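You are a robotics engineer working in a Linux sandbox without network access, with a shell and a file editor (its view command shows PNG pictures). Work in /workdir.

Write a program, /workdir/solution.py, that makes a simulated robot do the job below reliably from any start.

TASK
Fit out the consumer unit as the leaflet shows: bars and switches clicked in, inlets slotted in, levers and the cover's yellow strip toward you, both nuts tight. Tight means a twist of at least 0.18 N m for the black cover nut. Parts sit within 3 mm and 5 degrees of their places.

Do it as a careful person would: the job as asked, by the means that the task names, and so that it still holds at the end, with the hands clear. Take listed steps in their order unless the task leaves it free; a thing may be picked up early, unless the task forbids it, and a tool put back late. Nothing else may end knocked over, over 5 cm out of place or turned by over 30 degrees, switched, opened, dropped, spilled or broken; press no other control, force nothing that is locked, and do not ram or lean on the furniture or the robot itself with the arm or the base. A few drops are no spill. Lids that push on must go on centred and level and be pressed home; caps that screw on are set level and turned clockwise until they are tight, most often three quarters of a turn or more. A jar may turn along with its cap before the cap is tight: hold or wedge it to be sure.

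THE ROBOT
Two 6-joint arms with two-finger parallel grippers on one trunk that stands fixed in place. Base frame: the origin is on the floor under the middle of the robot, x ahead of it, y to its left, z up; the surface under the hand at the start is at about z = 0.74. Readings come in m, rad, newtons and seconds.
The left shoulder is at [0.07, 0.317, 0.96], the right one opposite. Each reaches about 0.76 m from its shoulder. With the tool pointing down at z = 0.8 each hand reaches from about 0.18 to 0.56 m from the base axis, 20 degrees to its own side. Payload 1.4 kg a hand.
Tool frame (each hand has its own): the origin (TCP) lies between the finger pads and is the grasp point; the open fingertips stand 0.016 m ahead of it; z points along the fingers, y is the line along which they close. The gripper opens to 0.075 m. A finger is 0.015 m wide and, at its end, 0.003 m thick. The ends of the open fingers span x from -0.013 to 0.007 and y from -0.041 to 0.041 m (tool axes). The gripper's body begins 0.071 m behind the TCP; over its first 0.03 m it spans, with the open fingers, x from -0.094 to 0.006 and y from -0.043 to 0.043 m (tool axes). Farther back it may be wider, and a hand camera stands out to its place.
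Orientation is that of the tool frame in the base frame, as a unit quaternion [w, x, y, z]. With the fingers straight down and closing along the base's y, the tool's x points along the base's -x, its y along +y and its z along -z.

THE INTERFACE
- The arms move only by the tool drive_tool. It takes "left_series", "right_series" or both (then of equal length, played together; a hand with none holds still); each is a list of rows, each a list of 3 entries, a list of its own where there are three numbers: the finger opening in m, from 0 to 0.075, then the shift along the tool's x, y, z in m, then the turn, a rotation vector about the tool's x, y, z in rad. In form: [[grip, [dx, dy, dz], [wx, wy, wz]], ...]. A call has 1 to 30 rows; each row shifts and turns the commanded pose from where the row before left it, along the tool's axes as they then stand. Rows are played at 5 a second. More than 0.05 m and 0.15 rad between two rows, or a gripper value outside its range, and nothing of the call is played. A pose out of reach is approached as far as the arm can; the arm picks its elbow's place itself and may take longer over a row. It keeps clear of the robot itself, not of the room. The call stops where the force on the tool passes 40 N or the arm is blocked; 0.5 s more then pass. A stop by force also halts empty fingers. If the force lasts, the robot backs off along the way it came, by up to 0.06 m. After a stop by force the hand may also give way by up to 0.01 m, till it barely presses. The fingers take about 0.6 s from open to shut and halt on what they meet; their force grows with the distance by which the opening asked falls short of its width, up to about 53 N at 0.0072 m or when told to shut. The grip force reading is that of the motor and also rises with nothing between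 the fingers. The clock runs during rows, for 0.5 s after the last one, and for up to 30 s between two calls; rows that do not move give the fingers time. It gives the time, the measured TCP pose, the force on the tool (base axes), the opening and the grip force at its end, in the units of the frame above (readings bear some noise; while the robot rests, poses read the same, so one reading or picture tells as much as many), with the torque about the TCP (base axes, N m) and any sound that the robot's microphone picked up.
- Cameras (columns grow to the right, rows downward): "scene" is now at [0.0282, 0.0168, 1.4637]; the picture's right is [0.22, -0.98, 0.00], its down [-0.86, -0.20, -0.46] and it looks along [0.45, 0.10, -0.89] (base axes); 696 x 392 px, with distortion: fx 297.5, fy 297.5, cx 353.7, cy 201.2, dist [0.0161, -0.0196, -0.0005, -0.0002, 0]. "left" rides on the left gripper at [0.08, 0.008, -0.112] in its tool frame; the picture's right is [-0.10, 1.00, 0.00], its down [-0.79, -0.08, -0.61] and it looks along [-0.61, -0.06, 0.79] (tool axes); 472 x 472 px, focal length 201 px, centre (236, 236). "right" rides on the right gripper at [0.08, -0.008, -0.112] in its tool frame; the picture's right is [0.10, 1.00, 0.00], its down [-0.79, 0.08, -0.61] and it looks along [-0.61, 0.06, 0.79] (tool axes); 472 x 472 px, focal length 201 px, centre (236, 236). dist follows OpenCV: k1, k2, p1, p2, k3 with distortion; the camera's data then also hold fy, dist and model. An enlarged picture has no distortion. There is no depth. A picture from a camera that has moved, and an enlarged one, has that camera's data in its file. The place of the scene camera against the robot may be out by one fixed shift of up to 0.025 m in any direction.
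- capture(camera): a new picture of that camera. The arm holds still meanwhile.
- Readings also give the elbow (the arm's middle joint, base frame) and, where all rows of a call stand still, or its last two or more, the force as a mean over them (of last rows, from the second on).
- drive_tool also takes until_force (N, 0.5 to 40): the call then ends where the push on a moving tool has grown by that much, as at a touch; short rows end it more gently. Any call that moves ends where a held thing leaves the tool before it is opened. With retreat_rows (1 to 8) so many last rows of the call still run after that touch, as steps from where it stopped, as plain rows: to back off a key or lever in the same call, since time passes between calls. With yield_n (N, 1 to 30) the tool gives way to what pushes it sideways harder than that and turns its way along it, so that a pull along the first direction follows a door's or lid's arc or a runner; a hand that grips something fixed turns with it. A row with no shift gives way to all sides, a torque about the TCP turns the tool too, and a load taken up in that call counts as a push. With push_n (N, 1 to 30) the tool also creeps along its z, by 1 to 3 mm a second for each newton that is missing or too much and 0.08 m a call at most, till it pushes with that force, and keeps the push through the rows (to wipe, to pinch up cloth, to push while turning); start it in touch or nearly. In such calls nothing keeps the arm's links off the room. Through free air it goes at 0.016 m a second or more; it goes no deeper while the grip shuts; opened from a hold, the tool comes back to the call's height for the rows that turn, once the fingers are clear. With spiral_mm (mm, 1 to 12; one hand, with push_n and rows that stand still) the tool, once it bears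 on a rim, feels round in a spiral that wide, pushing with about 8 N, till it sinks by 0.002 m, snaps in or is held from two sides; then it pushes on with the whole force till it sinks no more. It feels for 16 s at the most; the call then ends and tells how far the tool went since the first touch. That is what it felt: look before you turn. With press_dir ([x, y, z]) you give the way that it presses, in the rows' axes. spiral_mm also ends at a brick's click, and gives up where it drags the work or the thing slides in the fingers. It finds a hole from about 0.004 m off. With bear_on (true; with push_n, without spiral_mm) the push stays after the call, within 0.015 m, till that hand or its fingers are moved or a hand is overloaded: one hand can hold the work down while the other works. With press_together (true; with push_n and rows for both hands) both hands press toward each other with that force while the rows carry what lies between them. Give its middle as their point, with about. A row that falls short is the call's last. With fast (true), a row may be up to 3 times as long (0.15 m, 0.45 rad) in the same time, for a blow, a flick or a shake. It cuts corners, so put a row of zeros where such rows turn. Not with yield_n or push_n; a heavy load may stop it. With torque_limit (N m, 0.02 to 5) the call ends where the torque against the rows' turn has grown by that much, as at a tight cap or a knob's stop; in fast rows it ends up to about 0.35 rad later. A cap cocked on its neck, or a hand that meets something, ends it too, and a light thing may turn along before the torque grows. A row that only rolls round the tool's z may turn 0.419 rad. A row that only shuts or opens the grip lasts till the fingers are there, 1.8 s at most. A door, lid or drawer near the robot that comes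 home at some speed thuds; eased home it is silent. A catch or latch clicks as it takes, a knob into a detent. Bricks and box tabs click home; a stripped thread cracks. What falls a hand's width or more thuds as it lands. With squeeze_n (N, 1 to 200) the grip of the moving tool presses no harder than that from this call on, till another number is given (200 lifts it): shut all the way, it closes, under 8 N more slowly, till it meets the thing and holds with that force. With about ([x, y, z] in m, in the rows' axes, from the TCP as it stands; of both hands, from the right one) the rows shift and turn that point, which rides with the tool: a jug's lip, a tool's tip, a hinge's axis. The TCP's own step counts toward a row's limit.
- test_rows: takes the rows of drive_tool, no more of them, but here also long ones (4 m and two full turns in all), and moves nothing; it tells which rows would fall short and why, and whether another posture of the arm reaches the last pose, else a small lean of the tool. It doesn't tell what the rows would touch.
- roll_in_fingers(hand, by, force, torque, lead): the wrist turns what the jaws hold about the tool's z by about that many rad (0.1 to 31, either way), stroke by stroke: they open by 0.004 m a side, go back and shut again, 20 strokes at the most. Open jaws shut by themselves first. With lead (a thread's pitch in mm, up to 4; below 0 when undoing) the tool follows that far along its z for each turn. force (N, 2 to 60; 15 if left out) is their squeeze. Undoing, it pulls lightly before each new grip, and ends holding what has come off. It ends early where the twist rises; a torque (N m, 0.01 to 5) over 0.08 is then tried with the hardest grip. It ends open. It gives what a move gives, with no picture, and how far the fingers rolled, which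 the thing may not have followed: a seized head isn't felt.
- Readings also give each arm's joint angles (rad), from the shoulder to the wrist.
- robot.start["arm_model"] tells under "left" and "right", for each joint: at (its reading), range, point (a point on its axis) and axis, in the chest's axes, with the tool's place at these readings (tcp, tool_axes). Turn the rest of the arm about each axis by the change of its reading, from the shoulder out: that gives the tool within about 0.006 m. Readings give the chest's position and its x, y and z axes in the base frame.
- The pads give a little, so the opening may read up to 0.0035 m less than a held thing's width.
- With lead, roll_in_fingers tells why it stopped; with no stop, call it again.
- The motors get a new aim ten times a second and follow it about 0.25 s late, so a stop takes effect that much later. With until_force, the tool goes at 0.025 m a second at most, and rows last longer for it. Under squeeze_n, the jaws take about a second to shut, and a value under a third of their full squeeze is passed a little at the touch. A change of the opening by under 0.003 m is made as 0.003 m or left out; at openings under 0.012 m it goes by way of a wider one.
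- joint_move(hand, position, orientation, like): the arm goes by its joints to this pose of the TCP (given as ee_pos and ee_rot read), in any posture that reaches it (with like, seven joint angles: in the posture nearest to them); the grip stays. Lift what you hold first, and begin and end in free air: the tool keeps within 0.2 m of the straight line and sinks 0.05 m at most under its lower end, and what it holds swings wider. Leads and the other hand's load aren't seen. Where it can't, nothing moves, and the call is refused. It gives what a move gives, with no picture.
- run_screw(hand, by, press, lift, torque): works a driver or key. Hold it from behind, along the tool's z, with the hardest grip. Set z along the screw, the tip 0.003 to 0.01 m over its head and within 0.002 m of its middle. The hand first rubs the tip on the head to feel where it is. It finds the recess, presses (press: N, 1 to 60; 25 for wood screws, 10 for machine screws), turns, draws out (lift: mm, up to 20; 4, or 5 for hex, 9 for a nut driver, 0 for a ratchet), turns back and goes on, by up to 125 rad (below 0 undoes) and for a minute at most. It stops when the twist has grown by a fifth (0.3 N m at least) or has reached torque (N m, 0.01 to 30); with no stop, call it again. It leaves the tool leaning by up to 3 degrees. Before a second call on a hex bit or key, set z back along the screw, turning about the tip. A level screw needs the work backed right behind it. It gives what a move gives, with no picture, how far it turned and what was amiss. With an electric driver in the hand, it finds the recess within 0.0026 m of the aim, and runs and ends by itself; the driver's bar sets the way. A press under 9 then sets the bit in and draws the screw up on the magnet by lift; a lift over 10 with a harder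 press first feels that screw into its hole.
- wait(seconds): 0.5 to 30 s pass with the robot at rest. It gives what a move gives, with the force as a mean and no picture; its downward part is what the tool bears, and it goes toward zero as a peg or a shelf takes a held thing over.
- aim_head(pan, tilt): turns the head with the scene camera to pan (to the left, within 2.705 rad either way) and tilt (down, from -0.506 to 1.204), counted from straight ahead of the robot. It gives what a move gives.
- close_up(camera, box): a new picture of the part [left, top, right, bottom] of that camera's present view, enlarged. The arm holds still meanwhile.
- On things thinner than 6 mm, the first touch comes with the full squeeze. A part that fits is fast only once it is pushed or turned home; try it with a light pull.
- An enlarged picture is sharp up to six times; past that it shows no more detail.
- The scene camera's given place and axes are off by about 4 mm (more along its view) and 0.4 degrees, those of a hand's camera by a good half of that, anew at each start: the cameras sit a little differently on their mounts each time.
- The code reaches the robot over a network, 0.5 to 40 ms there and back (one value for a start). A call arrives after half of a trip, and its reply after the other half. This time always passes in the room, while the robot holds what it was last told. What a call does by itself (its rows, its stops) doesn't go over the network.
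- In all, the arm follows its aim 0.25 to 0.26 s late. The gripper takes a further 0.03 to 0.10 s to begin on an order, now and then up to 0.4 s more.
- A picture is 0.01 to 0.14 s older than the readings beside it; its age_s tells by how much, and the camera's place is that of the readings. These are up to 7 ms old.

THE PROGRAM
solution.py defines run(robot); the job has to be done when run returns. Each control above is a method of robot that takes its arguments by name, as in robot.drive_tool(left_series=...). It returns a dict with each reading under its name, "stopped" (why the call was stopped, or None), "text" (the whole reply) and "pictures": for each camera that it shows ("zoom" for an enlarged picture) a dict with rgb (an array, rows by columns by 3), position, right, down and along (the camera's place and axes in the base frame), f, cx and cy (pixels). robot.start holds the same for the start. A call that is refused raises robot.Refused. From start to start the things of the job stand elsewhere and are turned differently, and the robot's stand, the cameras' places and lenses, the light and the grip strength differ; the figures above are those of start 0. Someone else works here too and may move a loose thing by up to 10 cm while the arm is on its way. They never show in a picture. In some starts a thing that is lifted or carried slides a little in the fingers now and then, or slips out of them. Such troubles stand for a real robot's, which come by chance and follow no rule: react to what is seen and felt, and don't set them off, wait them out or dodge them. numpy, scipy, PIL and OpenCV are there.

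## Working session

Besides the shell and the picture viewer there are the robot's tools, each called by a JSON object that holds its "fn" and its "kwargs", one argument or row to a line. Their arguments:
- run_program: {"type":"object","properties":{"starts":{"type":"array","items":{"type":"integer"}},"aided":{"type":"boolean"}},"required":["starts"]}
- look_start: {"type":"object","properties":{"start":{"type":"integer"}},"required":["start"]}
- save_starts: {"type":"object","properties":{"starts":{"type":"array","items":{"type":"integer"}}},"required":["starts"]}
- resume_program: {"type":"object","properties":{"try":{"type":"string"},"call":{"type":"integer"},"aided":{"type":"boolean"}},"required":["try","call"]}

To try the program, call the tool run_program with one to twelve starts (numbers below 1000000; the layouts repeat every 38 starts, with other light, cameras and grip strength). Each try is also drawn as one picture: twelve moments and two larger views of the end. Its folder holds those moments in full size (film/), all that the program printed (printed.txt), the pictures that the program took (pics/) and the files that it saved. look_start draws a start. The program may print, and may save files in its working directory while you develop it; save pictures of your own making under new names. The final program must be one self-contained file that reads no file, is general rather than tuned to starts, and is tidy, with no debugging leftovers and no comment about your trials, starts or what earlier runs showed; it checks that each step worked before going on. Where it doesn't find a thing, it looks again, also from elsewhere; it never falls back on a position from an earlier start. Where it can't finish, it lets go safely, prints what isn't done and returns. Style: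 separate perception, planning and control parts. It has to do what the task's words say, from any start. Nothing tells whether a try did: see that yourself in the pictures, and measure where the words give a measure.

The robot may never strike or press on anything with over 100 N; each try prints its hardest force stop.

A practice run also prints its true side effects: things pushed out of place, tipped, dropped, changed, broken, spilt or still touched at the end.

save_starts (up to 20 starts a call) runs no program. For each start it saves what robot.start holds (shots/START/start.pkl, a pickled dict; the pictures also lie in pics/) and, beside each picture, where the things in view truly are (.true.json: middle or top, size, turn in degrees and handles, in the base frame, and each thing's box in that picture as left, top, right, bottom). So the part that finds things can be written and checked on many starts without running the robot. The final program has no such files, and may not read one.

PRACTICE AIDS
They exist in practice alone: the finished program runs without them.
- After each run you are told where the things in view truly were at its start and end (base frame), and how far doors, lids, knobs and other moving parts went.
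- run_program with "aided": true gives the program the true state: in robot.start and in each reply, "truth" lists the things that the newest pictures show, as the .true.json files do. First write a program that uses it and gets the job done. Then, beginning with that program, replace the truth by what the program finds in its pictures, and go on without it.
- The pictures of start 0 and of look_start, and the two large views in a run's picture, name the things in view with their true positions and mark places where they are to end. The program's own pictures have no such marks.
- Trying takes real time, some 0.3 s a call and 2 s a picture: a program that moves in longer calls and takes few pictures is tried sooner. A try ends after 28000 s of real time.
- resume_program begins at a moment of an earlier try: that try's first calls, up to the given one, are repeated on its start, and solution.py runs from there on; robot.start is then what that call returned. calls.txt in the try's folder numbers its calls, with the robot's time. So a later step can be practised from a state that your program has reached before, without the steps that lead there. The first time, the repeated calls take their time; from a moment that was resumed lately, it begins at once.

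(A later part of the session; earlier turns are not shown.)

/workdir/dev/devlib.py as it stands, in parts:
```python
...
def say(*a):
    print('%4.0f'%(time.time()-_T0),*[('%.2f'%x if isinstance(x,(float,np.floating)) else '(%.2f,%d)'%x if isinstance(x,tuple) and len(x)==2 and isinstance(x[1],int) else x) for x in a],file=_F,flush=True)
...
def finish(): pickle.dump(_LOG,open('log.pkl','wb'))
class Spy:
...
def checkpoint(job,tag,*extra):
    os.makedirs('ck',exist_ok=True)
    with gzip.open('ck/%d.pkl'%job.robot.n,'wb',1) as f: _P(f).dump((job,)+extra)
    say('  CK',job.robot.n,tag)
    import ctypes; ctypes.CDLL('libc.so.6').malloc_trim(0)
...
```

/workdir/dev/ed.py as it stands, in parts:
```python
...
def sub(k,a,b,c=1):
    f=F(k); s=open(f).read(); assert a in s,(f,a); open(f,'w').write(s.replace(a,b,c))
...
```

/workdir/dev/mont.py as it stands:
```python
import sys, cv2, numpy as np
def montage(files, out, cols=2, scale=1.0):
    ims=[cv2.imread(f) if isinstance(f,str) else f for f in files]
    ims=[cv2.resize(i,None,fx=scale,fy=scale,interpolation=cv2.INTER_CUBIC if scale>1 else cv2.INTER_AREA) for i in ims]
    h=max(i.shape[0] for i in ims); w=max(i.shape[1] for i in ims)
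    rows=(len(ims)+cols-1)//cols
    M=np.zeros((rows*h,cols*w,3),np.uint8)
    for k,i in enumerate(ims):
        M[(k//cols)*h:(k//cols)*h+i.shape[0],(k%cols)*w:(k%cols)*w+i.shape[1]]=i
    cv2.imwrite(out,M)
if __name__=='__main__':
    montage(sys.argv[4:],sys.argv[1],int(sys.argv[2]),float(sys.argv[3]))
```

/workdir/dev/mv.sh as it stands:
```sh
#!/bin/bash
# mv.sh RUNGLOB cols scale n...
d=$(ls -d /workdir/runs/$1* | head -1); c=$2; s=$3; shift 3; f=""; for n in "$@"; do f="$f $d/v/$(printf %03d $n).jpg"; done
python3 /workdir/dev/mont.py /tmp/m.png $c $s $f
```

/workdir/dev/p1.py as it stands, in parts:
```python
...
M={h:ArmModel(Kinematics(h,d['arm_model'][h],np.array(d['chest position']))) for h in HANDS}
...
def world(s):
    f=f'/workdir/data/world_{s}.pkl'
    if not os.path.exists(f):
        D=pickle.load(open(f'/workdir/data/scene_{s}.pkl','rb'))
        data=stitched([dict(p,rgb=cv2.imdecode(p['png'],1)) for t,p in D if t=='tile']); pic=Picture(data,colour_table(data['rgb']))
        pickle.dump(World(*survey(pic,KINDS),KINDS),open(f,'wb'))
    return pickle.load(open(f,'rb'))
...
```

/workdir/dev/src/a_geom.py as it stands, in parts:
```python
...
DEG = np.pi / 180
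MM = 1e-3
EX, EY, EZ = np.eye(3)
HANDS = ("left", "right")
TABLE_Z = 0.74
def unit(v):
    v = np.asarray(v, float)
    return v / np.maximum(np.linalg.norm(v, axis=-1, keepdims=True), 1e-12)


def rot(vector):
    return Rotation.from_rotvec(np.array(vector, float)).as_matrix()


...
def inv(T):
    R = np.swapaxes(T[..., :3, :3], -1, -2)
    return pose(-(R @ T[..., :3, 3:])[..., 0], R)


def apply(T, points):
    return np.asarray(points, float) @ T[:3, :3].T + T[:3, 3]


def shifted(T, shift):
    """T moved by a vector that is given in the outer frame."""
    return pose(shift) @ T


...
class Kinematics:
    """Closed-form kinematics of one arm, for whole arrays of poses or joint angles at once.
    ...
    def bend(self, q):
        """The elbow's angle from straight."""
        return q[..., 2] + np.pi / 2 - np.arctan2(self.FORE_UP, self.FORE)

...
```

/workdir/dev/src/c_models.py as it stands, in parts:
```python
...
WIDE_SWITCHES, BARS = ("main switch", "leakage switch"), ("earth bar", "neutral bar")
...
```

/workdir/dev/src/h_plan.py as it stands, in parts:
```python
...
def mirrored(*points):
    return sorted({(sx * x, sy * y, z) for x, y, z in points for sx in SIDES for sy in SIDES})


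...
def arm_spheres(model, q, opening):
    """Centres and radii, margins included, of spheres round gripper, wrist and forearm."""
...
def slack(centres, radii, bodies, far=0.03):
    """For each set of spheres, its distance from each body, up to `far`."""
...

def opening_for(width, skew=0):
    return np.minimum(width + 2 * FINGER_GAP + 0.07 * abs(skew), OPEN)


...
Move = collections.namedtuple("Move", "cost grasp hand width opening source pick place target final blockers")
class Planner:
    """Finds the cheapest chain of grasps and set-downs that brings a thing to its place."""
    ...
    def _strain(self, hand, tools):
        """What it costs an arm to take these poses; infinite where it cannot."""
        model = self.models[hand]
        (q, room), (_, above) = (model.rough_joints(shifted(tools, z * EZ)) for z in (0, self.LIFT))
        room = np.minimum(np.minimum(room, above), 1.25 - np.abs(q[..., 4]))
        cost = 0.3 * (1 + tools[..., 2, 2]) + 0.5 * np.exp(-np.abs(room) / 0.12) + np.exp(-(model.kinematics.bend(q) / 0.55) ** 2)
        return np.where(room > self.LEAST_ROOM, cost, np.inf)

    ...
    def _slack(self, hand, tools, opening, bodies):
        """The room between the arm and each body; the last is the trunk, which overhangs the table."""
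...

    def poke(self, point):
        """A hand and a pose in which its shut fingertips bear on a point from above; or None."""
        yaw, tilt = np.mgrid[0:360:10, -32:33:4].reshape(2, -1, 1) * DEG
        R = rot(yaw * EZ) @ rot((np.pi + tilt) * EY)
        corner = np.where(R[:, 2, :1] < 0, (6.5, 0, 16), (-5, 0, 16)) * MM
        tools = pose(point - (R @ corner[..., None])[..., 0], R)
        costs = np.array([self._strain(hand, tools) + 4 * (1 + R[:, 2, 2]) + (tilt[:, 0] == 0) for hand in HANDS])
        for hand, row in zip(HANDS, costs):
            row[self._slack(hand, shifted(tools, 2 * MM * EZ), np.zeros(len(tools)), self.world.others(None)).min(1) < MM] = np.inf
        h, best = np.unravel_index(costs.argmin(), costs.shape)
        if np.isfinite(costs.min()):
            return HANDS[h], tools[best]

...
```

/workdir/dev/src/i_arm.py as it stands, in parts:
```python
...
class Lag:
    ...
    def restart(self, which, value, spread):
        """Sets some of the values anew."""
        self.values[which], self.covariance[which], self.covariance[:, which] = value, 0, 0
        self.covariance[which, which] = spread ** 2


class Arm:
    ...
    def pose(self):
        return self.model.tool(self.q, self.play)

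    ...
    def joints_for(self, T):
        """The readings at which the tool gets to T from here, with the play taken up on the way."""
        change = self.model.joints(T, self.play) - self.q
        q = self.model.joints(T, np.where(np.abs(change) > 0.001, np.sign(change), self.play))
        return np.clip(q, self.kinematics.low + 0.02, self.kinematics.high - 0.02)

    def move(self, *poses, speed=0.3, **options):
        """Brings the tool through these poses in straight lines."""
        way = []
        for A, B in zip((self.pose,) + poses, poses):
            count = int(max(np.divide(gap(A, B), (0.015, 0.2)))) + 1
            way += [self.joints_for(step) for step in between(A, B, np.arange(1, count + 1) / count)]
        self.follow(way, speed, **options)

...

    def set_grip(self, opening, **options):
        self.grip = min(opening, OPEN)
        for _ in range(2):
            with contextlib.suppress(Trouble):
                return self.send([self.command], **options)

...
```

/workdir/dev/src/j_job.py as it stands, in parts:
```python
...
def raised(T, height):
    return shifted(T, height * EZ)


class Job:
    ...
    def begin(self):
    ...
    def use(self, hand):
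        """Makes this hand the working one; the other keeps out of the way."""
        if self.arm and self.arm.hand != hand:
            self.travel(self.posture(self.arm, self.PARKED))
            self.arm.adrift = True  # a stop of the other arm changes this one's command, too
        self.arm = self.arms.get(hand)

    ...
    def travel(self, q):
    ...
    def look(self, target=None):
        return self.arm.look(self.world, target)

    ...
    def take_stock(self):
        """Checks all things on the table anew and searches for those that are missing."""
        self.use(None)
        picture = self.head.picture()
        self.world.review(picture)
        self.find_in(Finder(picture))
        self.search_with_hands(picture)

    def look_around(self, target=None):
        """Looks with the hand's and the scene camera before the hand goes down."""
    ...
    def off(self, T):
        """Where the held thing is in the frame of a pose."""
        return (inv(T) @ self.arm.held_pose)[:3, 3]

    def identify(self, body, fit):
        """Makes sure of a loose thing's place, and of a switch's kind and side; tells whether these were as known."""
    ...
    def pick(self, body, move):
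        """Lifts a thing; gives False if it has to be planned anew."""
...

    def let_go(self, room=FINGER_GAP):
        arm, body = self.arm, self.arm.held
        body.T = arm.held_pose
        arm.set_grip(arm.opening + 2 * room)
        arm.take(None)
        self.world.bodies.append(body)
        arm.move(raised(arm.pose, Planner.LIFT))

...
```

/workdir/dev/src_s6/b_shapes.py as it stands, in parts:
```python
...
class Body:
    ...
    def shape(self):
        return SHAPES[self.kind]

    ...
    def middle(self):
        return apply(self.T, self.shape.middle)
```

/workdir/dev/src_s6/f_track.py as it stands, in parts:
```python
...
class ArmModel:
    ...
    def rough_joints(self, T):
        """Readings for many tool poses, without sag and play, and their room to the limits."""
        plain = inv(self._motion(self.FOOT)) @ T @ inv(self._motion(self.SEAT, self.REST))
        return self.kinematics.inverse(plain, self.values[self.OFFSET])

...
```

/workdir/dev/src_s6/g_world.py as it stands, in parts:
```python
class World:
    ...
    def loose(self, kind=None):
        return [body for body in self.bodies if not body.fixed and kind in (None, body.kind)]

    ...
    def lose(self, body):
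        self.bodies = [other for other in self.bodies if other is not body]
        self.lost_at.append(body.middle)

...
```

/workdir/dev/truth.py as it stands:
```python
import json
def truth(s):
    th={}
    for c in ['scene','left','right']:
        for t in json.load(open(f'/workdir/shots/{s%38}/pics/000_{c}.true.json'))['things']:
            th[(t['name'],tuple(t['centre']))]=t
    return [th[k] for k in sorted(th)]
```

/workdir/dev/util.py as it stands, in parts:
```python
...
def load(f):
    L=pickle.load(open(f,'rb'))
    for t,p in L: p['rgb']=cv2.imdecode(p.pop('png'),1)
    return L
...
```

```bash
cd /workdir/dev && cat devlib.py exp8.py off.py sm.py ed.py far.py p1.py build.sh lg.sh part.sh; python3 far.py
```

```text
import time, pickle, os, traceback
cv2.setNumThreads(1); np.seterr(invalid="ignore")
np.set_printoptions(precision=1,suppress=True,linewidth=200,floatmode='fixed')
_LOG=[]; _F=open('log.txt','w'); _T0=time.time(); _N=[0]
os.makedirs('v',exist_ok=True)
def log(*a): _LOG.append(a)
def say(*a):
    print('%4.0f'%(time.time()-_T0),*[('%.2f'%x if isinstance(x,(float,np.floating)) else '(%.2f,%d)'%x if isinstance(x,tuple) and len(x)==2 and isinstance(x[1],int) else x) for x in a],file=_F,flush=True)
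def keep(pic,outline=None):
    _N[0]+=1; s=2 if pic.rgb.shape[1]<800 else 1
    im=cv2.resize(np.ascontiguousarray(pic.rgb[:,:,::-1]),None,fx=s,fy=s,interpolation=cv2.INTER_CUBIC)
    if outline is not None and len(outline.pixels):
        off,cl=outline.search(3)
        for (u,v),o,c in zip(outline.pixels,off,cl):
            cv2.circle(im,(int(((u+.5)*s-.5)*16),int(((v+.5)*s-.5)*16)),18,(0,255,0) if abs(o)<1.2 and c>0.3 else ((0,255,255) if c>0.3 else (0,0,255)),-1,cv2.LINE_AA,4)
    cv2.imwrite('v/%03d.jpg'%_N[0],im,[1,80]); return '#%d'%_N[0]
def show(arm,fit,start,rough):
    T=arm.pose
    say('  look',keep(fit.picture,fit.outlines[0]),arm.hand[0],fit.support(),'R'*int(rough),'corr',(T[:3,3]-start[:3,3])/MM,'%.1f'%(gap(T,start)[1]/DEG),*(['held',fit.support(arm.held)] if arm.held else []))
def finish(): pickle.dump(_LOG,open('log.pkl','wb'))
class Spy:
    STD=('stops so far','clock','left_','right_','chest','head pan','left joints allow','right joints allow')
    def __init__(s,r): s.r=r; s.start=r.start; s.Refused=r.Refused; s.n=0
    def __getattr__(s,name):
        def call(**k):
            s.n+=1; rep=getattr(s.r,name)(**k)
            if name not in ('capture','close_up','test_rows') or 'heard' in rep['text']:
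                odd=[l for l in rep['text'].split('\n') if not l.startswith(s.STD)]
                if odd: say('   !!',s.n,name,' | '.join(odd)[:600],[k for k in rep if not k.startswith(s.STD+('text','stopped','pictures'))])
            return rep
        return call
def err(A,B): D=inv(A)@B; return np.r_[D[:3,3]/MM,rotvec(D)/DEG]
import gzip
class _P(pickle.Pickler):
    def persistent_id(s,o):
        if isinstance(o,Spy): return 'robot'
        if isinstance(o,type) and globals().get(o.__name__) is o: return o.__name__
def checkpoint(job,tag,*extra):
    os.makedirs('ck',exist_ok=True)
    with gzip.open('ck/%d.pkl'%job.robot.n,'wb',1) as f: _P(f).dump((job,)+extra)
    say('  CK',job.robot.n,tag)
    import ctypes; ctypes.CDLL('libc.so.6').malloc_trim(0)
def restore(robot,run,n):
    import glob
    spy=Spy(robot); spy.n=n
    class U(pickle.Unpickler):
        def persistent_load(s,i): return spy if i=='robot' else globals()[i]
    return U(gzip.open(glob.glob('/workdir/runs/%s*/ck/%d.pkl'%(run,n))[0])).load()
_TR=collections.Counter()
def count_trouble(step):
    _TR[id(step)]+=1
    if _TR[id(step)]>=4: raise KeyError('too many troubles')

def run(robot):
  job=Job(Spy(robot)); S=int(os.getcwd().split('start')[-1])
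  try:
    job.begin()
    for k in {7:range(7,19)}.get(S,range(19)):
        job.do(job.steps[k])
    job.use(None)
    checkpoint(job,'end')
  except Exception: say(traceback.format_exc())
  import resource; say('mem',resource.getrusage(0).ru_maxrss//1000,'cpu',time.process_time())
  finish()
# offline: load all sources + restore checkpoints
import os,sys,glob
os.environ['OMP_NUM_THREADS']=os.environ['OPENBLAS_NUM_THREADS']='1'
os.makedirs('/tmp/off',exist_ok=True); os.chdir('/tmp/off')
exec(compile(''.join(open(f).read() for f in sorted(glob.glob('/workdir/dev/src/*.py'))+['/workdir/dev/devlib.py']),'/workdir/solution.py','exec'))
class _R: start={}; Refused=Exception
def ck(run,n): return restore(_R,run,n)
def logs(run): return pickle.load(open(glob.glob('/workdir/runs/%s*/log.pkl'%run)[0],'rb'))
_F=sys.stdout
import json
def pics(run):
    """call number -> picture data"""
    d=glob.glob('/workdir/runs/%s*'%run)[0]
    calls=[int(l.split()[0]) for l in open(d+'/calls.txt') if 'close_up' in l]
    files=sorted(glob.glob(d+'/pics/*_zoom.json'),key=lambda f:int(f.split('/')[-1].split('_')[0]))
    return dict(zip(calls[len(calls)-len(files):],files))
def data(f): return dict(json.load(open(f)),rgb=np.ascontiguousarray(cv2.imread(f[:-4]+'png')[:,:,::-1]))
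def scene(run,job,after):
    P=pics(run); n=next(n for n in P if n>=after and all(n+k in P for k in range(12)) and n+12 not in P)
    return Picture(stitched([data(P[n+k]) for k in range(12)]),job.head.colours,job.head.T)
# compact summary of run logs: sm.py RUNGLOB
import sys,glob,re
for d in sorted(g for a in sys.argv[1:] for g in glob.glob('/workdir/runs/%s*/log.txt'%a)):
    out=[d.split('/')[-2]]; last=None; L=open(d).read().split('\n')
    for l in L:
        m=re.match(r' *\d+ .*\(part (\d+)\) call (\d+) (.*?) \[.*\] (left|right) ',l)
        if m:
            if m[1]!=last: out.append(' %s:'%m[1]); last=m[1]
            out.append(m[4][0].upper() if 'final' in l else m[4][0]); call=m[2]
        elif '  seen ' in l: out.append('.')
        elif ' drag ' in l: out.append('~')
        elif ' stroke ' in l: out.append('S')
        elif '  twist ' in l: out.append('!' if 'True' in l else "'")
        elif 'TROUBLE' in l and 'say' not in l: out.append('[%s@%s %s]'%(l.split()[0],call,l.split('TROUBLE')[1][1:].replace('the ','')[:75]))
        elif re.match(r'\w*(Error|Trouble|Refused)',l): out.append(' <<'+l[:100]+'>>')
        elif '!!' in l and not any(w in l for w in ('heard: snap [','torque grew','left the tool',"N ['stops")): out.append('{'+l.split('!!')[1].replace('drive_tool ','')[:30]+'}')
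    t=[l.split()[0] for l in L if re.match(r' *\d+ ',l)]
    print(''.join(out),'T',t[-1] if t else 0)
import glob
def F(k): return glob.glob('/workdir/dev/src/%s_*.py'%k)[0]
def sub(k,a,b,c=1):
    f=F(k); s=open(f).read(); assert a in s,(f,a); open(f,'w').write(s.replace(a,b,c))
def span(k,a,b,new):
    """replace from a up to (not including) b; b None = end of file"""
    f=F(k); s=open(f).read(); i=s.index(a); j=len(s) if b is None else s.index(b,i+1); open(f,'w').write(s[:i]+new+s[j:])
from truth import truth
import numpy as np
for s in range(38):
    o=[]
    for t in truth(s):
        c=np.array(t['centre']); d=min(np.hypot(c[0]-.06,c[1]-y) for y in (.317,-.317))
        if d>0.56: o.append((round(d,2),t['name'].split()[-2][:4]+t['name'].split()[-1][:2],'(%.2f %.2f z%.0f)'%(c[0],c[1],(c[2]-.74)*1e3)))
    print(s,' '.join('%.2f %s%s'%x for x in sorted(o,reverse=True)))
exec(open('/workdir/dev/off.py').read())
d=pickle.load(open('/workdir/shots/0/start.pkl','rb'))
M={h:ArmModel(Kinematics(h,d['arm_model'][h],np.array(d['chest position']))) for h in HANDS}
STEPS=leaflet_steps(); KINDS=[s.kind for s in STEPS]
def world(s):
    f=f'/workdir/data/world_{s}.pkl'
    if not os.path.exists(f):
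        D=pickle.load(open(f'/workdir/data/scene_{s}.pkl','rb'))
        data=stitched([dict(p,rgb=cv2.imdecode(p['png'],1)) for t,p in D if t=='tile']); pic=Picture(data,colour_table(data['rgb']))
        pickle.dump(World(*survey(pic,KINDS),KINDS),open(f,'wb'))
    return pickle.load(open(f,'rb'))
def sim(W,M=M):
    for m in M.values(): m.values[:2]=W.trunk.T[:2,3]
    J=Job.__new__(Job); J.world=W; J.planner=Planner(W,M); out=[]
    for k,st in enumerate(STEPS):
        o=' %d:'%(k+1)
        for _ in range(8):
            try: b,m=J.choose(st)
            except Trouble as t:
                o+='**%s%s'%(str(t)[:30],[b.middle[:2].round(2).tolist() for b in W.loose(st.kind)])
                if W.loose(st.kind): b=max(W.loose(st.kind),key=lambda b:b.middle[0]); b.T=W.unit.T@st.place; b.fixed=True
                break
            b.T=W.unit.T@st.place if m.final else m.target; b.fixed=m.final; o+='<%d>'%round(J.planner.skew/DEG)*bool(J.planner.skew)
            o+=m.hand[0].upper()+'%d'%round(np.arccos(min(1,-m.place[2,2]))/DEG)+'^%d'%round(np.arccos(min(1,m.target[2,2]))/DEG)*int(m.target[2,2]<.9999)+'x'*int(abs((inv(m.target)@m.place)[0,1])>.9 and b.kind!='nut')+'/%.1f'%m.cost if m.final else m.hand[0] if m.width else '~'
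            if m.final: break
        out.append(o)
    return ''.join(out)
if __name__=='__main__':
  for s in map(int,sys.argv[1:]):
    W=world(s); t0=time.time(); o=sim(W); print(s,W.unit.T[:2,3]/MM,'%.0fs'%(time.time()-t0),o,flush=True)
#!/bin/bash
# usage: build.sh [exp file]   (dev build with logging)
cd /workdir; cat dev/src/*.py dev/devlib.py ${1:+dev/$1} > solution.py; python3 -m py_compile solution.py; rm -rf __pycache__
#!/bin/bash
# lg.sh RUNGLOB t0 t1 [grep -v pattern]
awk -v a=$2 -v b=$3 '$1>=a && $1<=b' /workdir/runs/$1/log.txt | grep -Ev "${4:-zzzz}" | sed 's/  */ /g; s/\[ /[/g' | cut -c1-${W:-150}
#!/bin/bash
# part.sh RUN PARTNO nlines [exclude]
awk "/\(part $2\) call/{f=1} f" /workdir/runs/$1/log.txt | grep -Ev "${4:-CK}" | head -$3 | sed 's/  */ /g; s/\[ /[/g; s/drive_tool //; s/\[.heard.\]//' | cut -c1-${W:-130}
0 0.61 leaksw(0.65 0.48 z18)
1 0.59 eartba(0.65 0.23 z6)
2 0.76 leaksw(0.82 0.26 z18) 0.66 circbr(0.69 0.11 z36) 0.62 mainsw(0.68 0.31 z18) 0.58 leaksw(0.63 0.22 z36)
3 0.67 cablin(0.66 0.02 z18) 0.60 mainsw(0.65 0.40 z18) 0.60 leaksw(0.66 0.27 z36)
4 0.58 eartba(0.64 0.38 z6) 0.57 leaksw(0.61 0.46 z18)
5 0.69 leaksw(0.73 0.18 z18) 0.64 circbr(0.65 0.06 z36)
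6 0.59 leaksw(0.64 0.22 z18)
7 0.57 leaksw(0.63 0.36 z18)
8 0.68 leaksw(0.74 0.31 z18) 0.67 mainsw(0.71 0.20 z18) 0.67 circbr(0.66 0.03 z36) 0.64 leaksw(0.63 -0.03 z18)
9 0.61 circbr(0.64 0.15 z36)
10 0.68 leaksw(0.73 0.24 z18) 0.64 mainsw(0.70 0.39 z18)
11 0.67 mainsw(0.73 0.32 z18) 0.66 leaksw(0.71 0.23 z18) 0.64 cablin(0.63 0.03 z18) 0.60 circbr(0.62 0.12 z36)
12 0.67 leaksw(0.71 0.14 z18) 0.65 mainsw(0.70 0.43 z18) 0.61 leaksw(0.67 0.27 z18) 0.57 circbr(0.60 0.15 z36)
13 0.58 circbr(0.58 0.06 z36)
14 0.58 leaksw(0.63 0.45 z18) 0.57 circbr(0.60 0.12 z36)
15 0.69 mainsw(0.75 0.35 z18) 0.68 circbr(0.71 0.14 z36) 0.58 circbr(0.62 0.20 z36)
16 0.64 mainsw(0.68 0.50 z18) 0.59 leaksw(0.65 0.28 z18)
17 0.64 leaksw(0.69 0.21 z18)
18 0.66 circbr(0.69 0.14 z36) 0.65 leaksw(0.71 0.25 z18) 0.58 leaksw(0.64 0.40 z18) 0.57 fronco(0.62 -0.42 z23)
19 0.68 circbr(0.66 0.01 z36) 0.60 leaksw(0.64 0.17 z18)
20 0.67 leaksw(0.73 0.27 z18) 0.60 eartba(0.65 0.43 z6) 0.57 circbr(0.62 0.22 z36)
21 0.70 mainsw(0.76 0.37 z18) 0.64 leaksw(0.65 0.09 z18) 0.61 leaksw(0.67 0.28 z36) 0.61 circbr(0.65 0.17 z36)
22 
23 0.67 leaksw(0.73 0.27 z18) 0.63 neutba(0.69 0.39 z6)
24 0.69 leaksw(0.75 0.30 z18) 0.64 cablin(0.63 0.02 z18) 0.59 eartba(0.64 0.46 z6) 0.59 circbr(0.61 0.11 z36) 0.57 leaksw(0.62 0.24 z18)
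25 0.58 leaksw(0.64 0.42 z18)
26 0.64 mainsw(0.69 0.40 z18) 0.58 leaksw(0.64 0.27 z18) 0.58 circbr(0.60 0.11 z36)
27 
28 0.72 circbr(0.73 0.06 z36) 0.69 leaksw(0.74 0.26 z18) 0.62 cablin(0.66 0.18 z18) 0.60 eartba(0.66 0.34 z6)
29 0.67 leaksw(0.73 0.26 z18) 0.62 circbr(0.59 -0.00 z36) 0.62 cablin(0.65 -0.12 z18) 0.60 leaksw(0.63 0.14 z18)
30 0.67 leaksw(0.71 0.19 z18) 0.62 circbr(0.62 0.06 z36) 0.60 mainsw(0.65 0.35 z18)
31 0.66 cablin(0.71 -0.21 z18) 0.65 circbr(0.69 0.17 z36) 0.58 leaksw(0.63 0.25 z18) 0.56 mainsw(0.61 0.43 z18)
32 0.72 mainsw(0.77 0.20 z18) 0.66 circbr(0.66 0.03 z36) 0.63 leaksw(0.66 0.12 z36) 0.59 leaksw(0.64 0.22 z36) 0.58 circbr(0.64 0.28 z36)
33 0.61 leaksw(0.67 0.32 z36) 0.60 mainsw(0.65 0.42 z36)
34 0.62 cablin(0.61 0.02 z18) 0.58 mainsw(0.62 0.46 z18)
35 0.61 cablin(0.61 0.05 z18) 0.58 leaksw(0.64 0.30 z18)
36 0.68 leaksw(0.73 0.21 z18) 0.64 leaksw(0.62 0.00 z18) 0.57 mainsw(0.62 0.40 z18)
37 0.72 leaksw(0.78 0.28 z18) 0.62 cablin(0.67 0.21 z18) 0.59 circbr(0.61 0.10 z36)
```

```bash
cd /workdir/dev && ls -d src* && grep -n -i "drag" src_*/*.py exp*.py | head -20; grep -l " drag " ../runs/*/log.txt | head; python3 - <<'E'
exec(open('/workdir/dev/off.py').read())
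d=pickle.load(open('/workdir/shots/0/start.pkl','rb'))
K=Kinematics('left',d['arm_model']['left'],np.array(d['chest position'])); print(K.low/DEG,K.high/DEG)
E
tail -5 ../runs/034_start53/log.txt | cut -c1-150; ls ../runs/034_start53/ck | sort -n | tail -2; ls ../runs/034_start56/ck | sort -n | tail -2;  ls ../runs/034_start24/ck | sort -n | tail -6; ls ../runs/034_start83/ck | sort -n | tail -4; du -sh ../runs; df -h /workdir | tail -1
```

```text
src
src_s6
[-173.0  -88.0  -88.0  -88.0  -88.0 -118.0] [148.0 118.0  85.0  88.0  88.0 118.0]
    if _TR[id(step)]>=4: raise KeyError('too many troubles')
                         ^^^^^^^^^^^^^^^^^^^^^^^^^^^^^^^^^^^
KeyError: 'too many troubles'

 563 mem 409 cpu 30.22
328.pkl
340.pkl
264.pkl
276.pkl
557.pkl
574.pkl
585.pkl
614.pkl
637.pkl
664.pkl
585.pkl
601.pkl
646.pkl
658.pkl
3.8G	../runs
/dev/vda        252G  6.1G   76G   8% /
```

```bash
cd /workdir/dev && cp -r src src_s7 && python3 - <<'E'
from ed import *
sub('h','''def opening_for(width''','''def fingertips_on(point, R):
    """Tool poses with these orientations in which the shut fingertips bear on a point from above."""
    corner = np.where(R[:, 2, :1] < 0, (6.5, 0, 16), (-5, 0, 16)) * MM
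    return pose(point - (R @ corner[..., None])[..., 0], R)


def opening_for(width''')
sub('h','''        corner = np.where(R[:, 2, :1] < 0, (6.5, 0, 16), (-5, 0, 16)) * MM
        tools = pose(point - (R @ corner[..., None])[..., 0], R)
''','''        tools = fingertips_on(point, R)
''')
sub('h','''    def poke(self, point):''','''    def drag(self, body):
        """A move in which the shut fingertips press on a lying switch and pull it nearer; or None."""
        homes = {hand: (model.kinematics.root - body.middle) * (1, 1, 0) for hand, model in self.models.items()}
        hand, others = min(HANDS, key=lambda name: np.linalg.norm(homes[name])), self.world.others(body)
        model, home = self.models[hand], homes[hand]
        spots = apply(body.T, np.array(mirrored((0, 0, 16), (0, 31, 12), (0, 31, 23), (0, 31, 34), (0, 12, 56))) * MM)
        yaw, pitch, roll = np.mgrid[-30:31:15, 14:51:4, -90:91:15].reshape(3, -1, 1) * DEG
        R = rot((np.arctan2(-home[1], -home[0]) + yaw) * EZ) @ rot(pitch * EY) @ rot(roll * EX) @ Kinematics.TOOL_AT_ZERO
        tools = fingertips_on(spots[np.argmax(spots @ home)] + body.shape.high[0] * EZ, R)
        centres, radii = arm_spheres(model, model.rough_joints(tools)[0], np.zeros(len(tools)))
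        strain = np.where((centres[..., 2] - radii).min(1) > TABLE_Z + 8 * MM, self._strain(hand, tools), np.inf)
        tools, strain = tools[np.isfinite(strain)], strain[np.isfinite(strain)]
        prices, moves = [np.inf if other.fixed or other.kind == "cover" else self.BLOCKER_COST for other in others], []
        for length, angle in itertools.product((0.04, 0.07, 0.1) * bool(len(tools)), np.arange(-45, 46, 15) * DEG):
            shift = rot(angle * EZ) @ unit(home) * length
            gaps = np.min([np.minimum(self._slack(hand, shifted(tools, part), np.zeros(len(tools)), others),
                                      slack(apply(shifted(body.T, part), body.shape.points)[None], 4 * MM, others))
                           for part in np.linspace(0, shift, 4)], 0)
            costs = 5 + strain + np.where(gaps < MM, prices, 0).sum(1) + 20 * abs(np.linalg.norm(home - shift) - 0.62) + abs(angle)
            best = costs.argmin()
            blockers = [other for other, room in zip(others, gaps[best]) if room < MM]
            moves.append(Move(costs[best], None, hand, 0, 0, body.T, tools[best], shifted(tools[best], shift), shifted(body.T, shift), False, blockers))
        return min((move for move in moves if np.isfinite(move.cost)), key=lambda move: move.cost, default=None)

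    def poke(self, point):''')
sub('j','''    def let_go(self''','''    def drag(self, body, move):
        """Pulls a far thing nearer by its top, and finds it again."""
        self.use(move.hand)
        arm = self.arm
        arm.grip = 0
        self.travel(arm.joints_for(raised(move.pick, Planner.LIFT)))
        if self.identify(body, self.look_around(body)):
            first, last = (body.T @ inv(move.source) @ T for T in (move.pick, move.place))
            arm.move(raised(first, 6 * MM))
            self.look(body)
            say("  drag at", (arm.pose[:3, 3] - first[:3, 3]) / MM, arm.kinematics.bend(arm.q), arm.q / DEG)
            arm.wipe(first, last, 5)
            self.look()
            say("  dragged", (arm.pose[:3, 3] - last[:3, 3]) / MM, arm.force)
            arm.move(raised(last, Planner.LIFT))
            self.world.lose(body)
            self.take_stock()

    def let_go(self''')
sub('i','''    def set_grip(self''','''    def wipe(self, first, last, force):
        """Goes from one pose to another while bearing down with this force."""
        self.lag.restart([-1], -force, 0)
        try:
            self.move(first, touching=True)
            self.move(last, speed=0.15, touching=True)
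        finally:
            self.lag.restart([-1], 0, 0)

    def set_grip(self''')
E
cat > t7.py <<'E'
exec(open('/workdir/dev/p1.py').read().split("if __name__")[0])
for s in (2,5,8,10,11,12):
    W=world(s)
    for dx in (0,-0.025):
        for m in M.values(): m.values[:2]=W.trunk.T[:2,3]+(dx,0)
        P=Planner(W,M)
        b=max((b for b in W.loose() if b.kind in WIDE_SWITCHES),key=lambda b:b.middle[0])
        t=time.time(); m=P.drag(b)
        print(s,dx,b.middle/MM,m and (round(m.cost,2),M[m.hand].rough_joints(m.pick)[0]/DEG,(m.place-m.pick)[:3,3]/MM,[x.kind for x in m.blockers],round(np.arccos(-m.pick[2,2])/DEG)),'%.1f'%(time.time()-t))
E
python3 t7.py
```

```text
2 0 [836.0 257.4 757.9] (np.float64(7.89), array([  0.9,  81.3, -43.9,  -6.4,   9.5, -95.5]), array([-39.9,   2.2,   0.0]), [], 60) 0.4
2 -0.025 [836.0 257.4 757.9] (np.float64(9.96), array([  0.7,  93.8, -66.3,  -0.5,  10.0, -94.9]), array([-99.9,   5.5,   0.0]), ['main switch'], 64) 0.2
5 0 [723.4 199.2 757.9] (np.float64(5.32), array([ -8.5,  57.3, -10.4,   0.7, -10.5,  86.0]), array([-39.5,   6.0,   0.0]), [], 44) 1.2
5 -0.025 [723.4 199.2 757.9] (np.float64(5.35), array([-11.8,  62.6, -15.2,  -4.7,   2.3,  87.8]), array([-39.5,   6.0,   0.0]), [], 48) 1.0
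8 0 [728.3 325.1 757.9] (np.float64(5.32), array([  1.0,  62.0, -13.2,  -9.4, -10.9,  83.6]), array([-40.0,  -1.5,   0.0]), [], 52) 0.6
8 -0.025 [728.3 325.1 757.9] (np.float64(5.36), array([  3.3,  66.8, -19.7, -11.8,  11.5, -82.8]), array([-40.0,  -1.5,   0.0]), [], 56) 0.5
10 0 [713.3 242.8 757.9] (np.float64(5.21), array([  1.0,  61.4, -15.3,  -3.4,  -4.4, -71.0]), array([-39.8,   3.5,   0.0]), [], 48) 1.4
10 -0.025 [713.3 242.8 757.9] (np.float64(5.29), array([  1.0,  67.2, -27.3,   2.9,  -4.4, -71.0]), array([-39.8,   3.5,   0.0]), [], 48) 1.3
11 0 [744.1 340.3 757.9] (np.float64(7.76), array([  7.0,  64.9, -22.5,   0.3,  -2.7, -72.5]), array([-69.9,  -4.1,   0.0]), ['leakage switch'], 48) 0.9
11 -0.025 [744.1 340.3 757.9] (np.float64(7.86), array([ 11.0,  73.9, -28.5, -12.8, -19.4, -78.1]), array([-69.9,  -4.1,   0.0]), ['leakage switch'], 60) 0.8
12 0 [706.3 115.1 757.9] (np.float64(6.0), array([-10.0,  60.3, -13.2,  -4.2,   6.6, -81.1]), array([-27.8,  28.8,   0.0]), [], 48) 2.5
12 -0.025 [706.3 115.1 757.9] (np.float64(6.04), array([ -9.8,  64.3, -14.2, -15.2,   7.3, -80.1]), array([-27.8,  28.8,   0.0]), [], 56) 2.2
```

```bash
cd /workdir/dev && cat > exp20.py <<'E'

def run(robot):
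  job=Job(Spy(robot))
  try:
    job.begin()
    for k in range(3):
        checkpoint(job,'drag')
        root=job.arms['left'].kinematics.root
        b=max((b for b in job.world.loose() if b.kind in WIDE_SWITCHES and abs(b.T[2,0])>.9),key=lambda b:np.linalg.norm(b.middle-root))
        m=job.planner.drag(b); say('plan',b.kind,b.middle/MM,np.arctan2(b.T[1,1],b.T[0,1])/DEG,m and (m.cost,(m.place-m.pick)[:3,3]/MM,len(m.blockers)))
        if m and not m.blockers: job.drag(b,m)
  except Exception: say(traceback.format_exc())
  finish()
E
./build.sh exp20.py
```

```text
(no output)
```

{"fn": "run_program", "kwargs": {
  "starts": [53,2]
}}

```text
start 53: the program ran to its end; ended at 140 s after 97 calls; force stops 0; side effects: none; picture: runs/035_start53/film.png
truly, at the start (base frame, m): cable inlet middle [0.389, -0.179, 0.758], turned -171.0 degrees; cable inlet middle [0.359, -0.003, 0.758], turned -116.0 degrees; cable inlet middle [0.309, -0.057, 0.758], turned -110.0 degrees; cable inlet middle [0.393, -0.072, 0.758], turned 171.0 degrees; white front cover middle [0.521, -0.362, 0.763], turned 170.0 degrees; red main switch middle [0.747, 0.353, 0.758], turned 3.0 degrees; blue earth leakage switch middle [0.494, 0.462, 0.758], turned -127.0 degrees; narrow circuit breaker middle [0.713, 0.135, 0.776], turned -82.0 degrees; narrow circuit breaker middle [0.498, 0.378, 0.776], turned -90.0 degrees; narrow circuit breaker middle [0.485, 0.333, 0.776], turned -78.0 degrees; blue earth leakage switch middle [0.382, 0.325, 0.758], turned 174.0 degrees; narrow circuit breaker middle [0.499, 0.277, 0.776], turned -78.0 degrees; narrow circuit breaker middle [0.624, 0.204, 0.776], turned -103.0 degrees; narrow circuit breaker middle [0.407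, 0.153, 0.776], turned -92.0 degrees; green earth bar middle [0.388, 0.073, 0.746], turned -101.0 degrees; blue neutral bar middle [0.605, 0.304, 0.746], turned 131.0 degrees
truly, at the end (base frame, m): cable inlet middle [0.389, -0.179, 0.758], turned -171.0 degrees; cable inlet middle [0.359, -0.003, 0.758], turned -116.0 degrees; cable inlet middle [0.309, -0.057, 0.758], turned -110.0 degrees; cable inlet middle [0.393, -0.072, 0.758], turned 171.0 degrees; white front cover middle [0.521, -0.362, 0.763], turned 170.0 degrees; red main switch middle [0.746, 0.352, 0.758], turned 2.0 degrees; blue earth leakage switch middle [0.494, 0.462, 0.758], turned -127.0 degrees; narrow circuit breaker middle [0.713, 0.135, 0.776], turned -82.0 degrees; narrow circuit breaker middle [0.498, 0.378, 0.776], turned -90.0 degrees; narrow circuit breaker middle [0.485, 0.333, 0.776], turned -78.0 degrees; blue earth leakage switch middle [0.382, 0.325, 0.758], turned 174.0 degrees; narrow circuit breaker middle [0.499, 0.277, 0.776], turned -78.0 degrees; narrow circuit breaker middle [0.511, 0.199, 0.776], turned -104.0 degrees; narrow circuit breaker middle [0.407, 0.153, 0.776], turned -92.0 degrees; green earth bar middle [0.388, 0.073, 0.746], turned -101.0 degrees; blue neutral bar middle [0.605, 0.304, 0.746], turned 131.0 degrees

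start 2: the program ran to its end; ended at 117 s after 79 calls; force stops 1, the hardest at 40 N; side effects: none; picture: runs/035_start2/film.png
truly, at the start (base frame, m): cable inlet middle [0.368, -0.059, 0.758], turned 119.0 degrees; cable inlet middle [0.408, 0.007, 0.758], turned 50.0 degrees; cable inlet middle [0.347, 0.044, 0.758], turned -38.0 degrees; cable inlet middle [0.361, -0.202, 0.758], turned -34.0 degrees; white front cover middle [0.449, -0.42, 0.763], turned 157.0 degrees; red main switch middle [0.683, 0.314, 0.758], turned -88.0 degrees; blue earth leakage switch middle [0.817, 0.262, 0.758], turned 5.0 degrees; narrow circuit breaker middle [0.69, 0.111, 0.776], turned -67.0 degrees; narrow circuit breaker middle [0.51, 0.39, 0.776], turned -82.0 degrees; narrow circuit breaker middle [0.478, 0.337, 0.776], turned -92.0 degrees; blue earth leakage switch middle [0.629, 0.223, 0.776], turned -100.0 degrees; narrow circuit breaker middle [0.403, 0.215, 0.776], turned -93.0 degrees; narrow circuit breaker middle [0.535, 0.278, 0.776], turned -85.0 degrees; narrow circuit breaker middle [0.541, 0.182, 0.776], turned -105.0 degrees; green earth bar middle [0.366, 0.3, 0.746], turned 165.0 degrees; blue neutral bar middle [0.539, 0.468, 0.746], turned 114.0 degrees
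truly, at the end (base frame, m): cable inlet middle [0.368, -0.059, 0.758], turned 119.0 degrees; cable inlet middle [0.408, 0.007, 0.758], turned 50.0 degrees; cable inlet middle [0.347, 0.044, 0.758], turned -38.0 degrees; cable inlet middle [0.361, -0.202, 0.758], turned -34.0 degrees; white front cover middle [0.449, -0.42, 0.763], turned 157.0 degrees; red main switch middle [0.663, 0.315, 0.758], turned -90.0 degrees; blue earth leakage switch middle [0.813, 0.267, 0.758], turned 13.0 degrees; narrow circuit breaker middle [0.69, 0.111, 0.776], turned -67.0 degrees; narrow circuit breaker middle [0.51, 0.39, 0.776], turned -82.0 degrees; narrow circuit breaker middle [0.478, 0.337, 0.776], turned -92.0 degrees; blue earth leakage switch middle [0.629, 0.223, 0.776], turned -100.0 degrees; narrow circuit breaker middle [0.403, 0.215, 0.776], turned -93.0 degrees; narrow circuit breaker middle [0.535, 0.278, 0.776], turned -85.0 degrees; narrow circuit breaker middle [0.541, 0.182, 0.776], turned -105.0 degrees; green earth bar middle [0.366, 0.3, 0.746], turned 165.0 degrees; blue neutral bar middle [0.539, 0.468, 0.746], turned 114.0 degrees
```

```bash
cd /workdir/dev && for s in 53 2; do awk '/CK/{f=1} f' ../runs/035_start$s/log.txt | sed 's/  */ /g; s/\[ /[/g' | cut -c1-170 | grep -v "^ File\|^ \^" | head -34; done
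```

```text
 66 CK 43 drag
 67 plan main switch [759.5 348.6 757.9] -87.21 (np.float64(5.365736725715038), array([-69.8, -4.9, 0.0]), 0)
 72 look #12 l (0.94,92) corr [-0.3 0.3 0.7] 0.1
 75 look #13 l (0.89,71) corr [-0.1 -0.3 -0.5] 0.1
 75 drag at [-0.3 0.3 5.5] 1.08 [2.8 60.8 -14.2 -8.0 12.3 -87.1]
 80 look #14 l (0.65,325) corr [0.8 0.6 0.8] 0.2
 80 dragged [-10.6 -2.3 -16.2] [3.5 0.5 1.3]
 92 review breaker 0.14 120
 95 found [('main switch', array([758.9, 348.4, 757.9]), array([1.0, 0.0, 0.0]), (0.93, np.float64(0.97))), ('breaker', array([579.2, 194.7, 776.5]), array([0.0, 0.0, 1.0
 95 CK 66 drag
 95 plan main switch [758.9 348.4 757.9] -87.64 (np.float64(5.351545118000984), array([-69.8, -4.8, 0.0]), 0)
 104 look #16 l (0.94,92) corr [0.1 -0.0 0.4] 0.1
 107 look #17 l (0.88,71) corr [-0.1 -0.0 -0.0] 0.0
 107 drag at [0.1 -0.1 5.3] 1.09 [2.8 60.6 -13.7 -8.3 12.3 -86.9]
 113 look #18 l (0.92,201) corr [0.1 0.2 -0.1] 0.0
 113 dragged [-22.8 -0.7 -33.4] [3.3 -0.1 -1.3]
 126 review breaker 0.06 121
 128 found [('main switch', array([758.4, 348.2, 757.9]), array([-1.0, -0.0, 0.0]), (0.93, np.float64(0.98))), ('breaker', array([523.8, 194.7, 776.5]), array([0.0, 0.0, 
 128 CK 91 drag
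 129 plan main switch [758.4 348.2 757.9] 92.02 (np.float64(5.34223944828314), array([-69.8, -4.8, 0.0]), 0)
 137 look #20 l (0.92,99) corr [0.2 0.0 0.7] 0.1
 66 CK 41 drag
 67 plan leakage switch [835.5 257.5 757.9] -86.22 (np.float64(7.611744127379812), array([-39.9, 2.2, 0.0]), 0)
 71 look #11 l (0.92,346) corr [0.5 -0.5 2.3] 0.3
 74 look #12 l (0.92,139) corr [-0.3 -0.1 -0.4] 0.0
 74 drag at [-0.7 0.5 4.0] 0.83 [0.7 72.9 -28.5 -17.3 11.0 -95.6]
 79 look #13 l (0.60,174) corr [0.4 -0.5 2.6] 0.2
 79 dragged [-5.7 -1.5 -8.7] [4.4 -0.1 2.3]
 93 review main switch 0.20 111
 95 found [('main switch', array([681.4, 310.6, 757.9]), array([1.0, 0.0, 0.0]), (0.93, np.float64(0.92))), ('leakage switch', array([833.5, 260.0, 757.9]), array([-1.0, 
 95 CK 65 drag
 96 plan leakage switch [833.5 260.0 757.9] 97.94 (np.float64(7.262440003529168), array([-68.5, -14.6, 0.0]), 0)
 106 look #15 l (0.92,290) corr [0.2 0.5 0.6] 0.0
 107 CK 71 drag
 108 plan leakage switch [832.8 259.4 757.9] -81.84 (np.float64(7.246906637474261), array([-68.5, -14.5, 0.0]), 0)
 109 look #16 l (0.94,299) corr [-0.3 -0.1 -0.4] 0.0
 113 look #17 l (0.86,84) corr [-0.1 -0.1 -0.8] 0.0
 113 drag at [-0.4 0.9 6.2] 0.86 [0.9 71.7 -26.7 -17.8 10.7 -95.7]
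 117 !! 79 drive_tool stopped in row 6 (left hand): the force on the tool passed its limit at 40 N (the readings are from after the stop); the commanded pose is now the m
 117 Traceback (most recent call last):
 if m and not m.blockers: job.drag(b,m)
 ~~~~~~~~^^^^^
 arm.wipe(first, last, 5)
 ~~~~~~~~^^^^^^^^^^^^^^^^
 self.move(last, speed=0.15, touching=True)
 ~~~~~~~~~^^^^^^^^^^^^^^^^^^^^^^^^^^^^^^^^^
 self.follow(way, speed, **options)
 ~~~~~~~~~~~^^^^^^^^^^^^^^^^^^^^^^^
 self.send(commands, **options)
 ~~~~~~~~~^^^^^^^^^^^^^^^^^^^^^
 raise Trouble("the %s arm fell short: %s" % (self.hand, self.reply["stopped"] or "out of reach"))
<run_path>.Trouble: the left arm fell short: stopped in row 6 (left hand): the force on the tool passed its limit at 40 N (the readings are from after the stop); the comm
```

```bash
cd /workdir/dev && ./mv.sh 035_start53 3 0.5 13 14 18; ls ../runs/035_start53/film | head -20
```

```text
00_0s.png
01_5s.png
02_15s.png
03_30s.png
04_48s.png
05_62s.png
06_68s.png
07_84s.png
08_101s.png
09_119s.png
10_129s.png
11_140s.png
```

View /tmp/m.png

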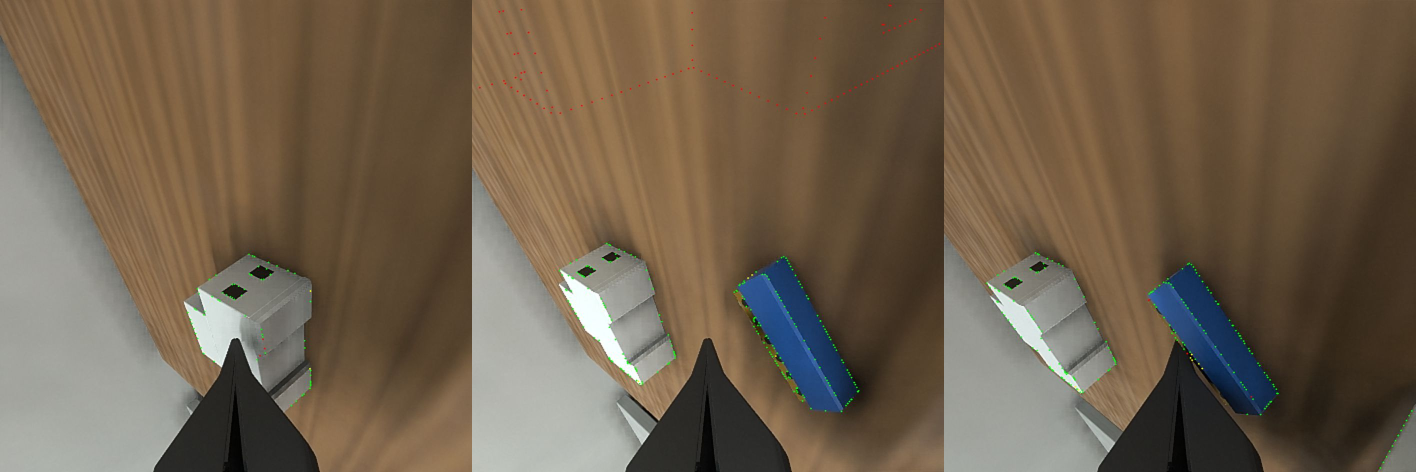

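```bash
cd /workdir/dev && python3 - <<'E'
from truth import truth
import numpy as np
for s in range(38):
    for t in truth(s):
        c=np.array(t['centre']); d=np.hypot(c[0]-.06,c[1]-.31)
        if d>0.655 and 'switch' in t['name']: print(s,'%.3f'%d,t['name'][:8],{k:v for k,v in t.items() if k not in('name','centre','box')}, 'az %.0f'%np.degrees(np.arctan2(c[1]-.31,c[0]-.06)))
E
```

```text
2 0.759 blue ear {'size': [0.036, 0.082, 0.073], 'yaw': 5.0, 'tilt': 90, 'foot_top_z': [0.74, 0.776]} az -4
5 0.687 blue ear {'size': [0.036, 0.082, 0.073], 'yaw': -41.0, 'tilt': 90, 'foot_top_z': [0.74, 0.776]} az -11
8 0.665 blue ear {'size': [0.036, 0.082, 0.073], 'yaw': 23.0, 'tilt': 90, 'foot_top_z': [0.74, 0.776]} az -30
8 0.678 blue ear {'size': [0.036, 0.082, 0.073], 'yaw': -108.0, 'tilt': 90, 'foot_top_z': [0.74, 0.776]} az 0
8 0.664 red main {'size': [0.036, 0.082, 0.073], 'yaw': 22.0, 'tilt': 90, 'foot_top_z': [0.74, 0.776]} az -9
10 0.675 blue ear {'size': [0.036, 0.082, 0.073], 'yaw': 45.0, 'tilt': 90, 'foot_top_z': [0.74, 0.776]} az -6
11 0.674 red main {'size': [0.036, 0.082, 0.073], 'yaw': 144.0, 'tilt': 90, 'foot_top_z': [0.74, 0.776]} az 1
12 0.671 blue ear {'size': [0.036, 0.082, 0.073], 'yaw': 6.0, 'tilt': 90, 'foot_top_z': [0.74, 0.776]} az -15
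15 0.688 red main {'size': [0.036, 0.082, 0.073], 'yaw': 3.0, 'tilt': 90, 'foot_top_z': [0.74, 0.776]} az 4
20 0.668 blue ear {'size': [0.036, 0.082, 0.073], 'yaw': -86.0, 'tilt': 90, 'foot_top_z': [0.74, 0.776]} az -3
21 0.705 red main {'size': [0.036, 0.082, 0.073], 'yaw': 65.0, 'tilt': 90, 'foot_top_z': [0.74, 0.776]} az 5
23 0.673 blue ear {'size': [0.036, 0.082, 0.073], 'yaw': 168.0, 'tilt': 90, 'foot_top_z': [0.74, 0.776]} az -3
24 0.689 blue ear {'size': [0.036, 0.082, 0.073], 'yaw': -28.0, 'tilt': 90, 'foot_top_z': [0.74, 0.776]} az -1
28 0.687 blue ear {'size': [0.036, 0.082, 0.073], 'yaw': -141.0, 'tilt': 90, 'foot_top_z': [0.74, 0.776]} az -4
29 0.669 blue ear {'size': [0.036, 0.082, 0.073], 'yaw': -173.0, 'tilt': 90, 'foot_top_z': [0.74, 0.776]} az -5
30 0.665 blue ear {'size': [0.036, 0.082, 0.073], 'yaw': 161.0, 'tilt': 90, 'foot_top_z': [0.74, 0.776]} az -11
32 0.721 red main {'size': [0.036, 0.082, 0.073], 'yaw': -161.0, 'tilt': 90, 'foot_top_z': [0.74, 0.776]} az -8
36 0.681 blue ear {'size': [0.036, 0.082, 0.073], 'yaw': -127.0, 'tilt': 90, 'foot_top_z': [0.74, 0.776]} az -9
37 0.719 blue ear {'size': [0.036, 0.082, 0.073], 'yaw': 165.0, 'tilt': 90, 'foot_top_z': [0.74, 0.776]} az -2
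```

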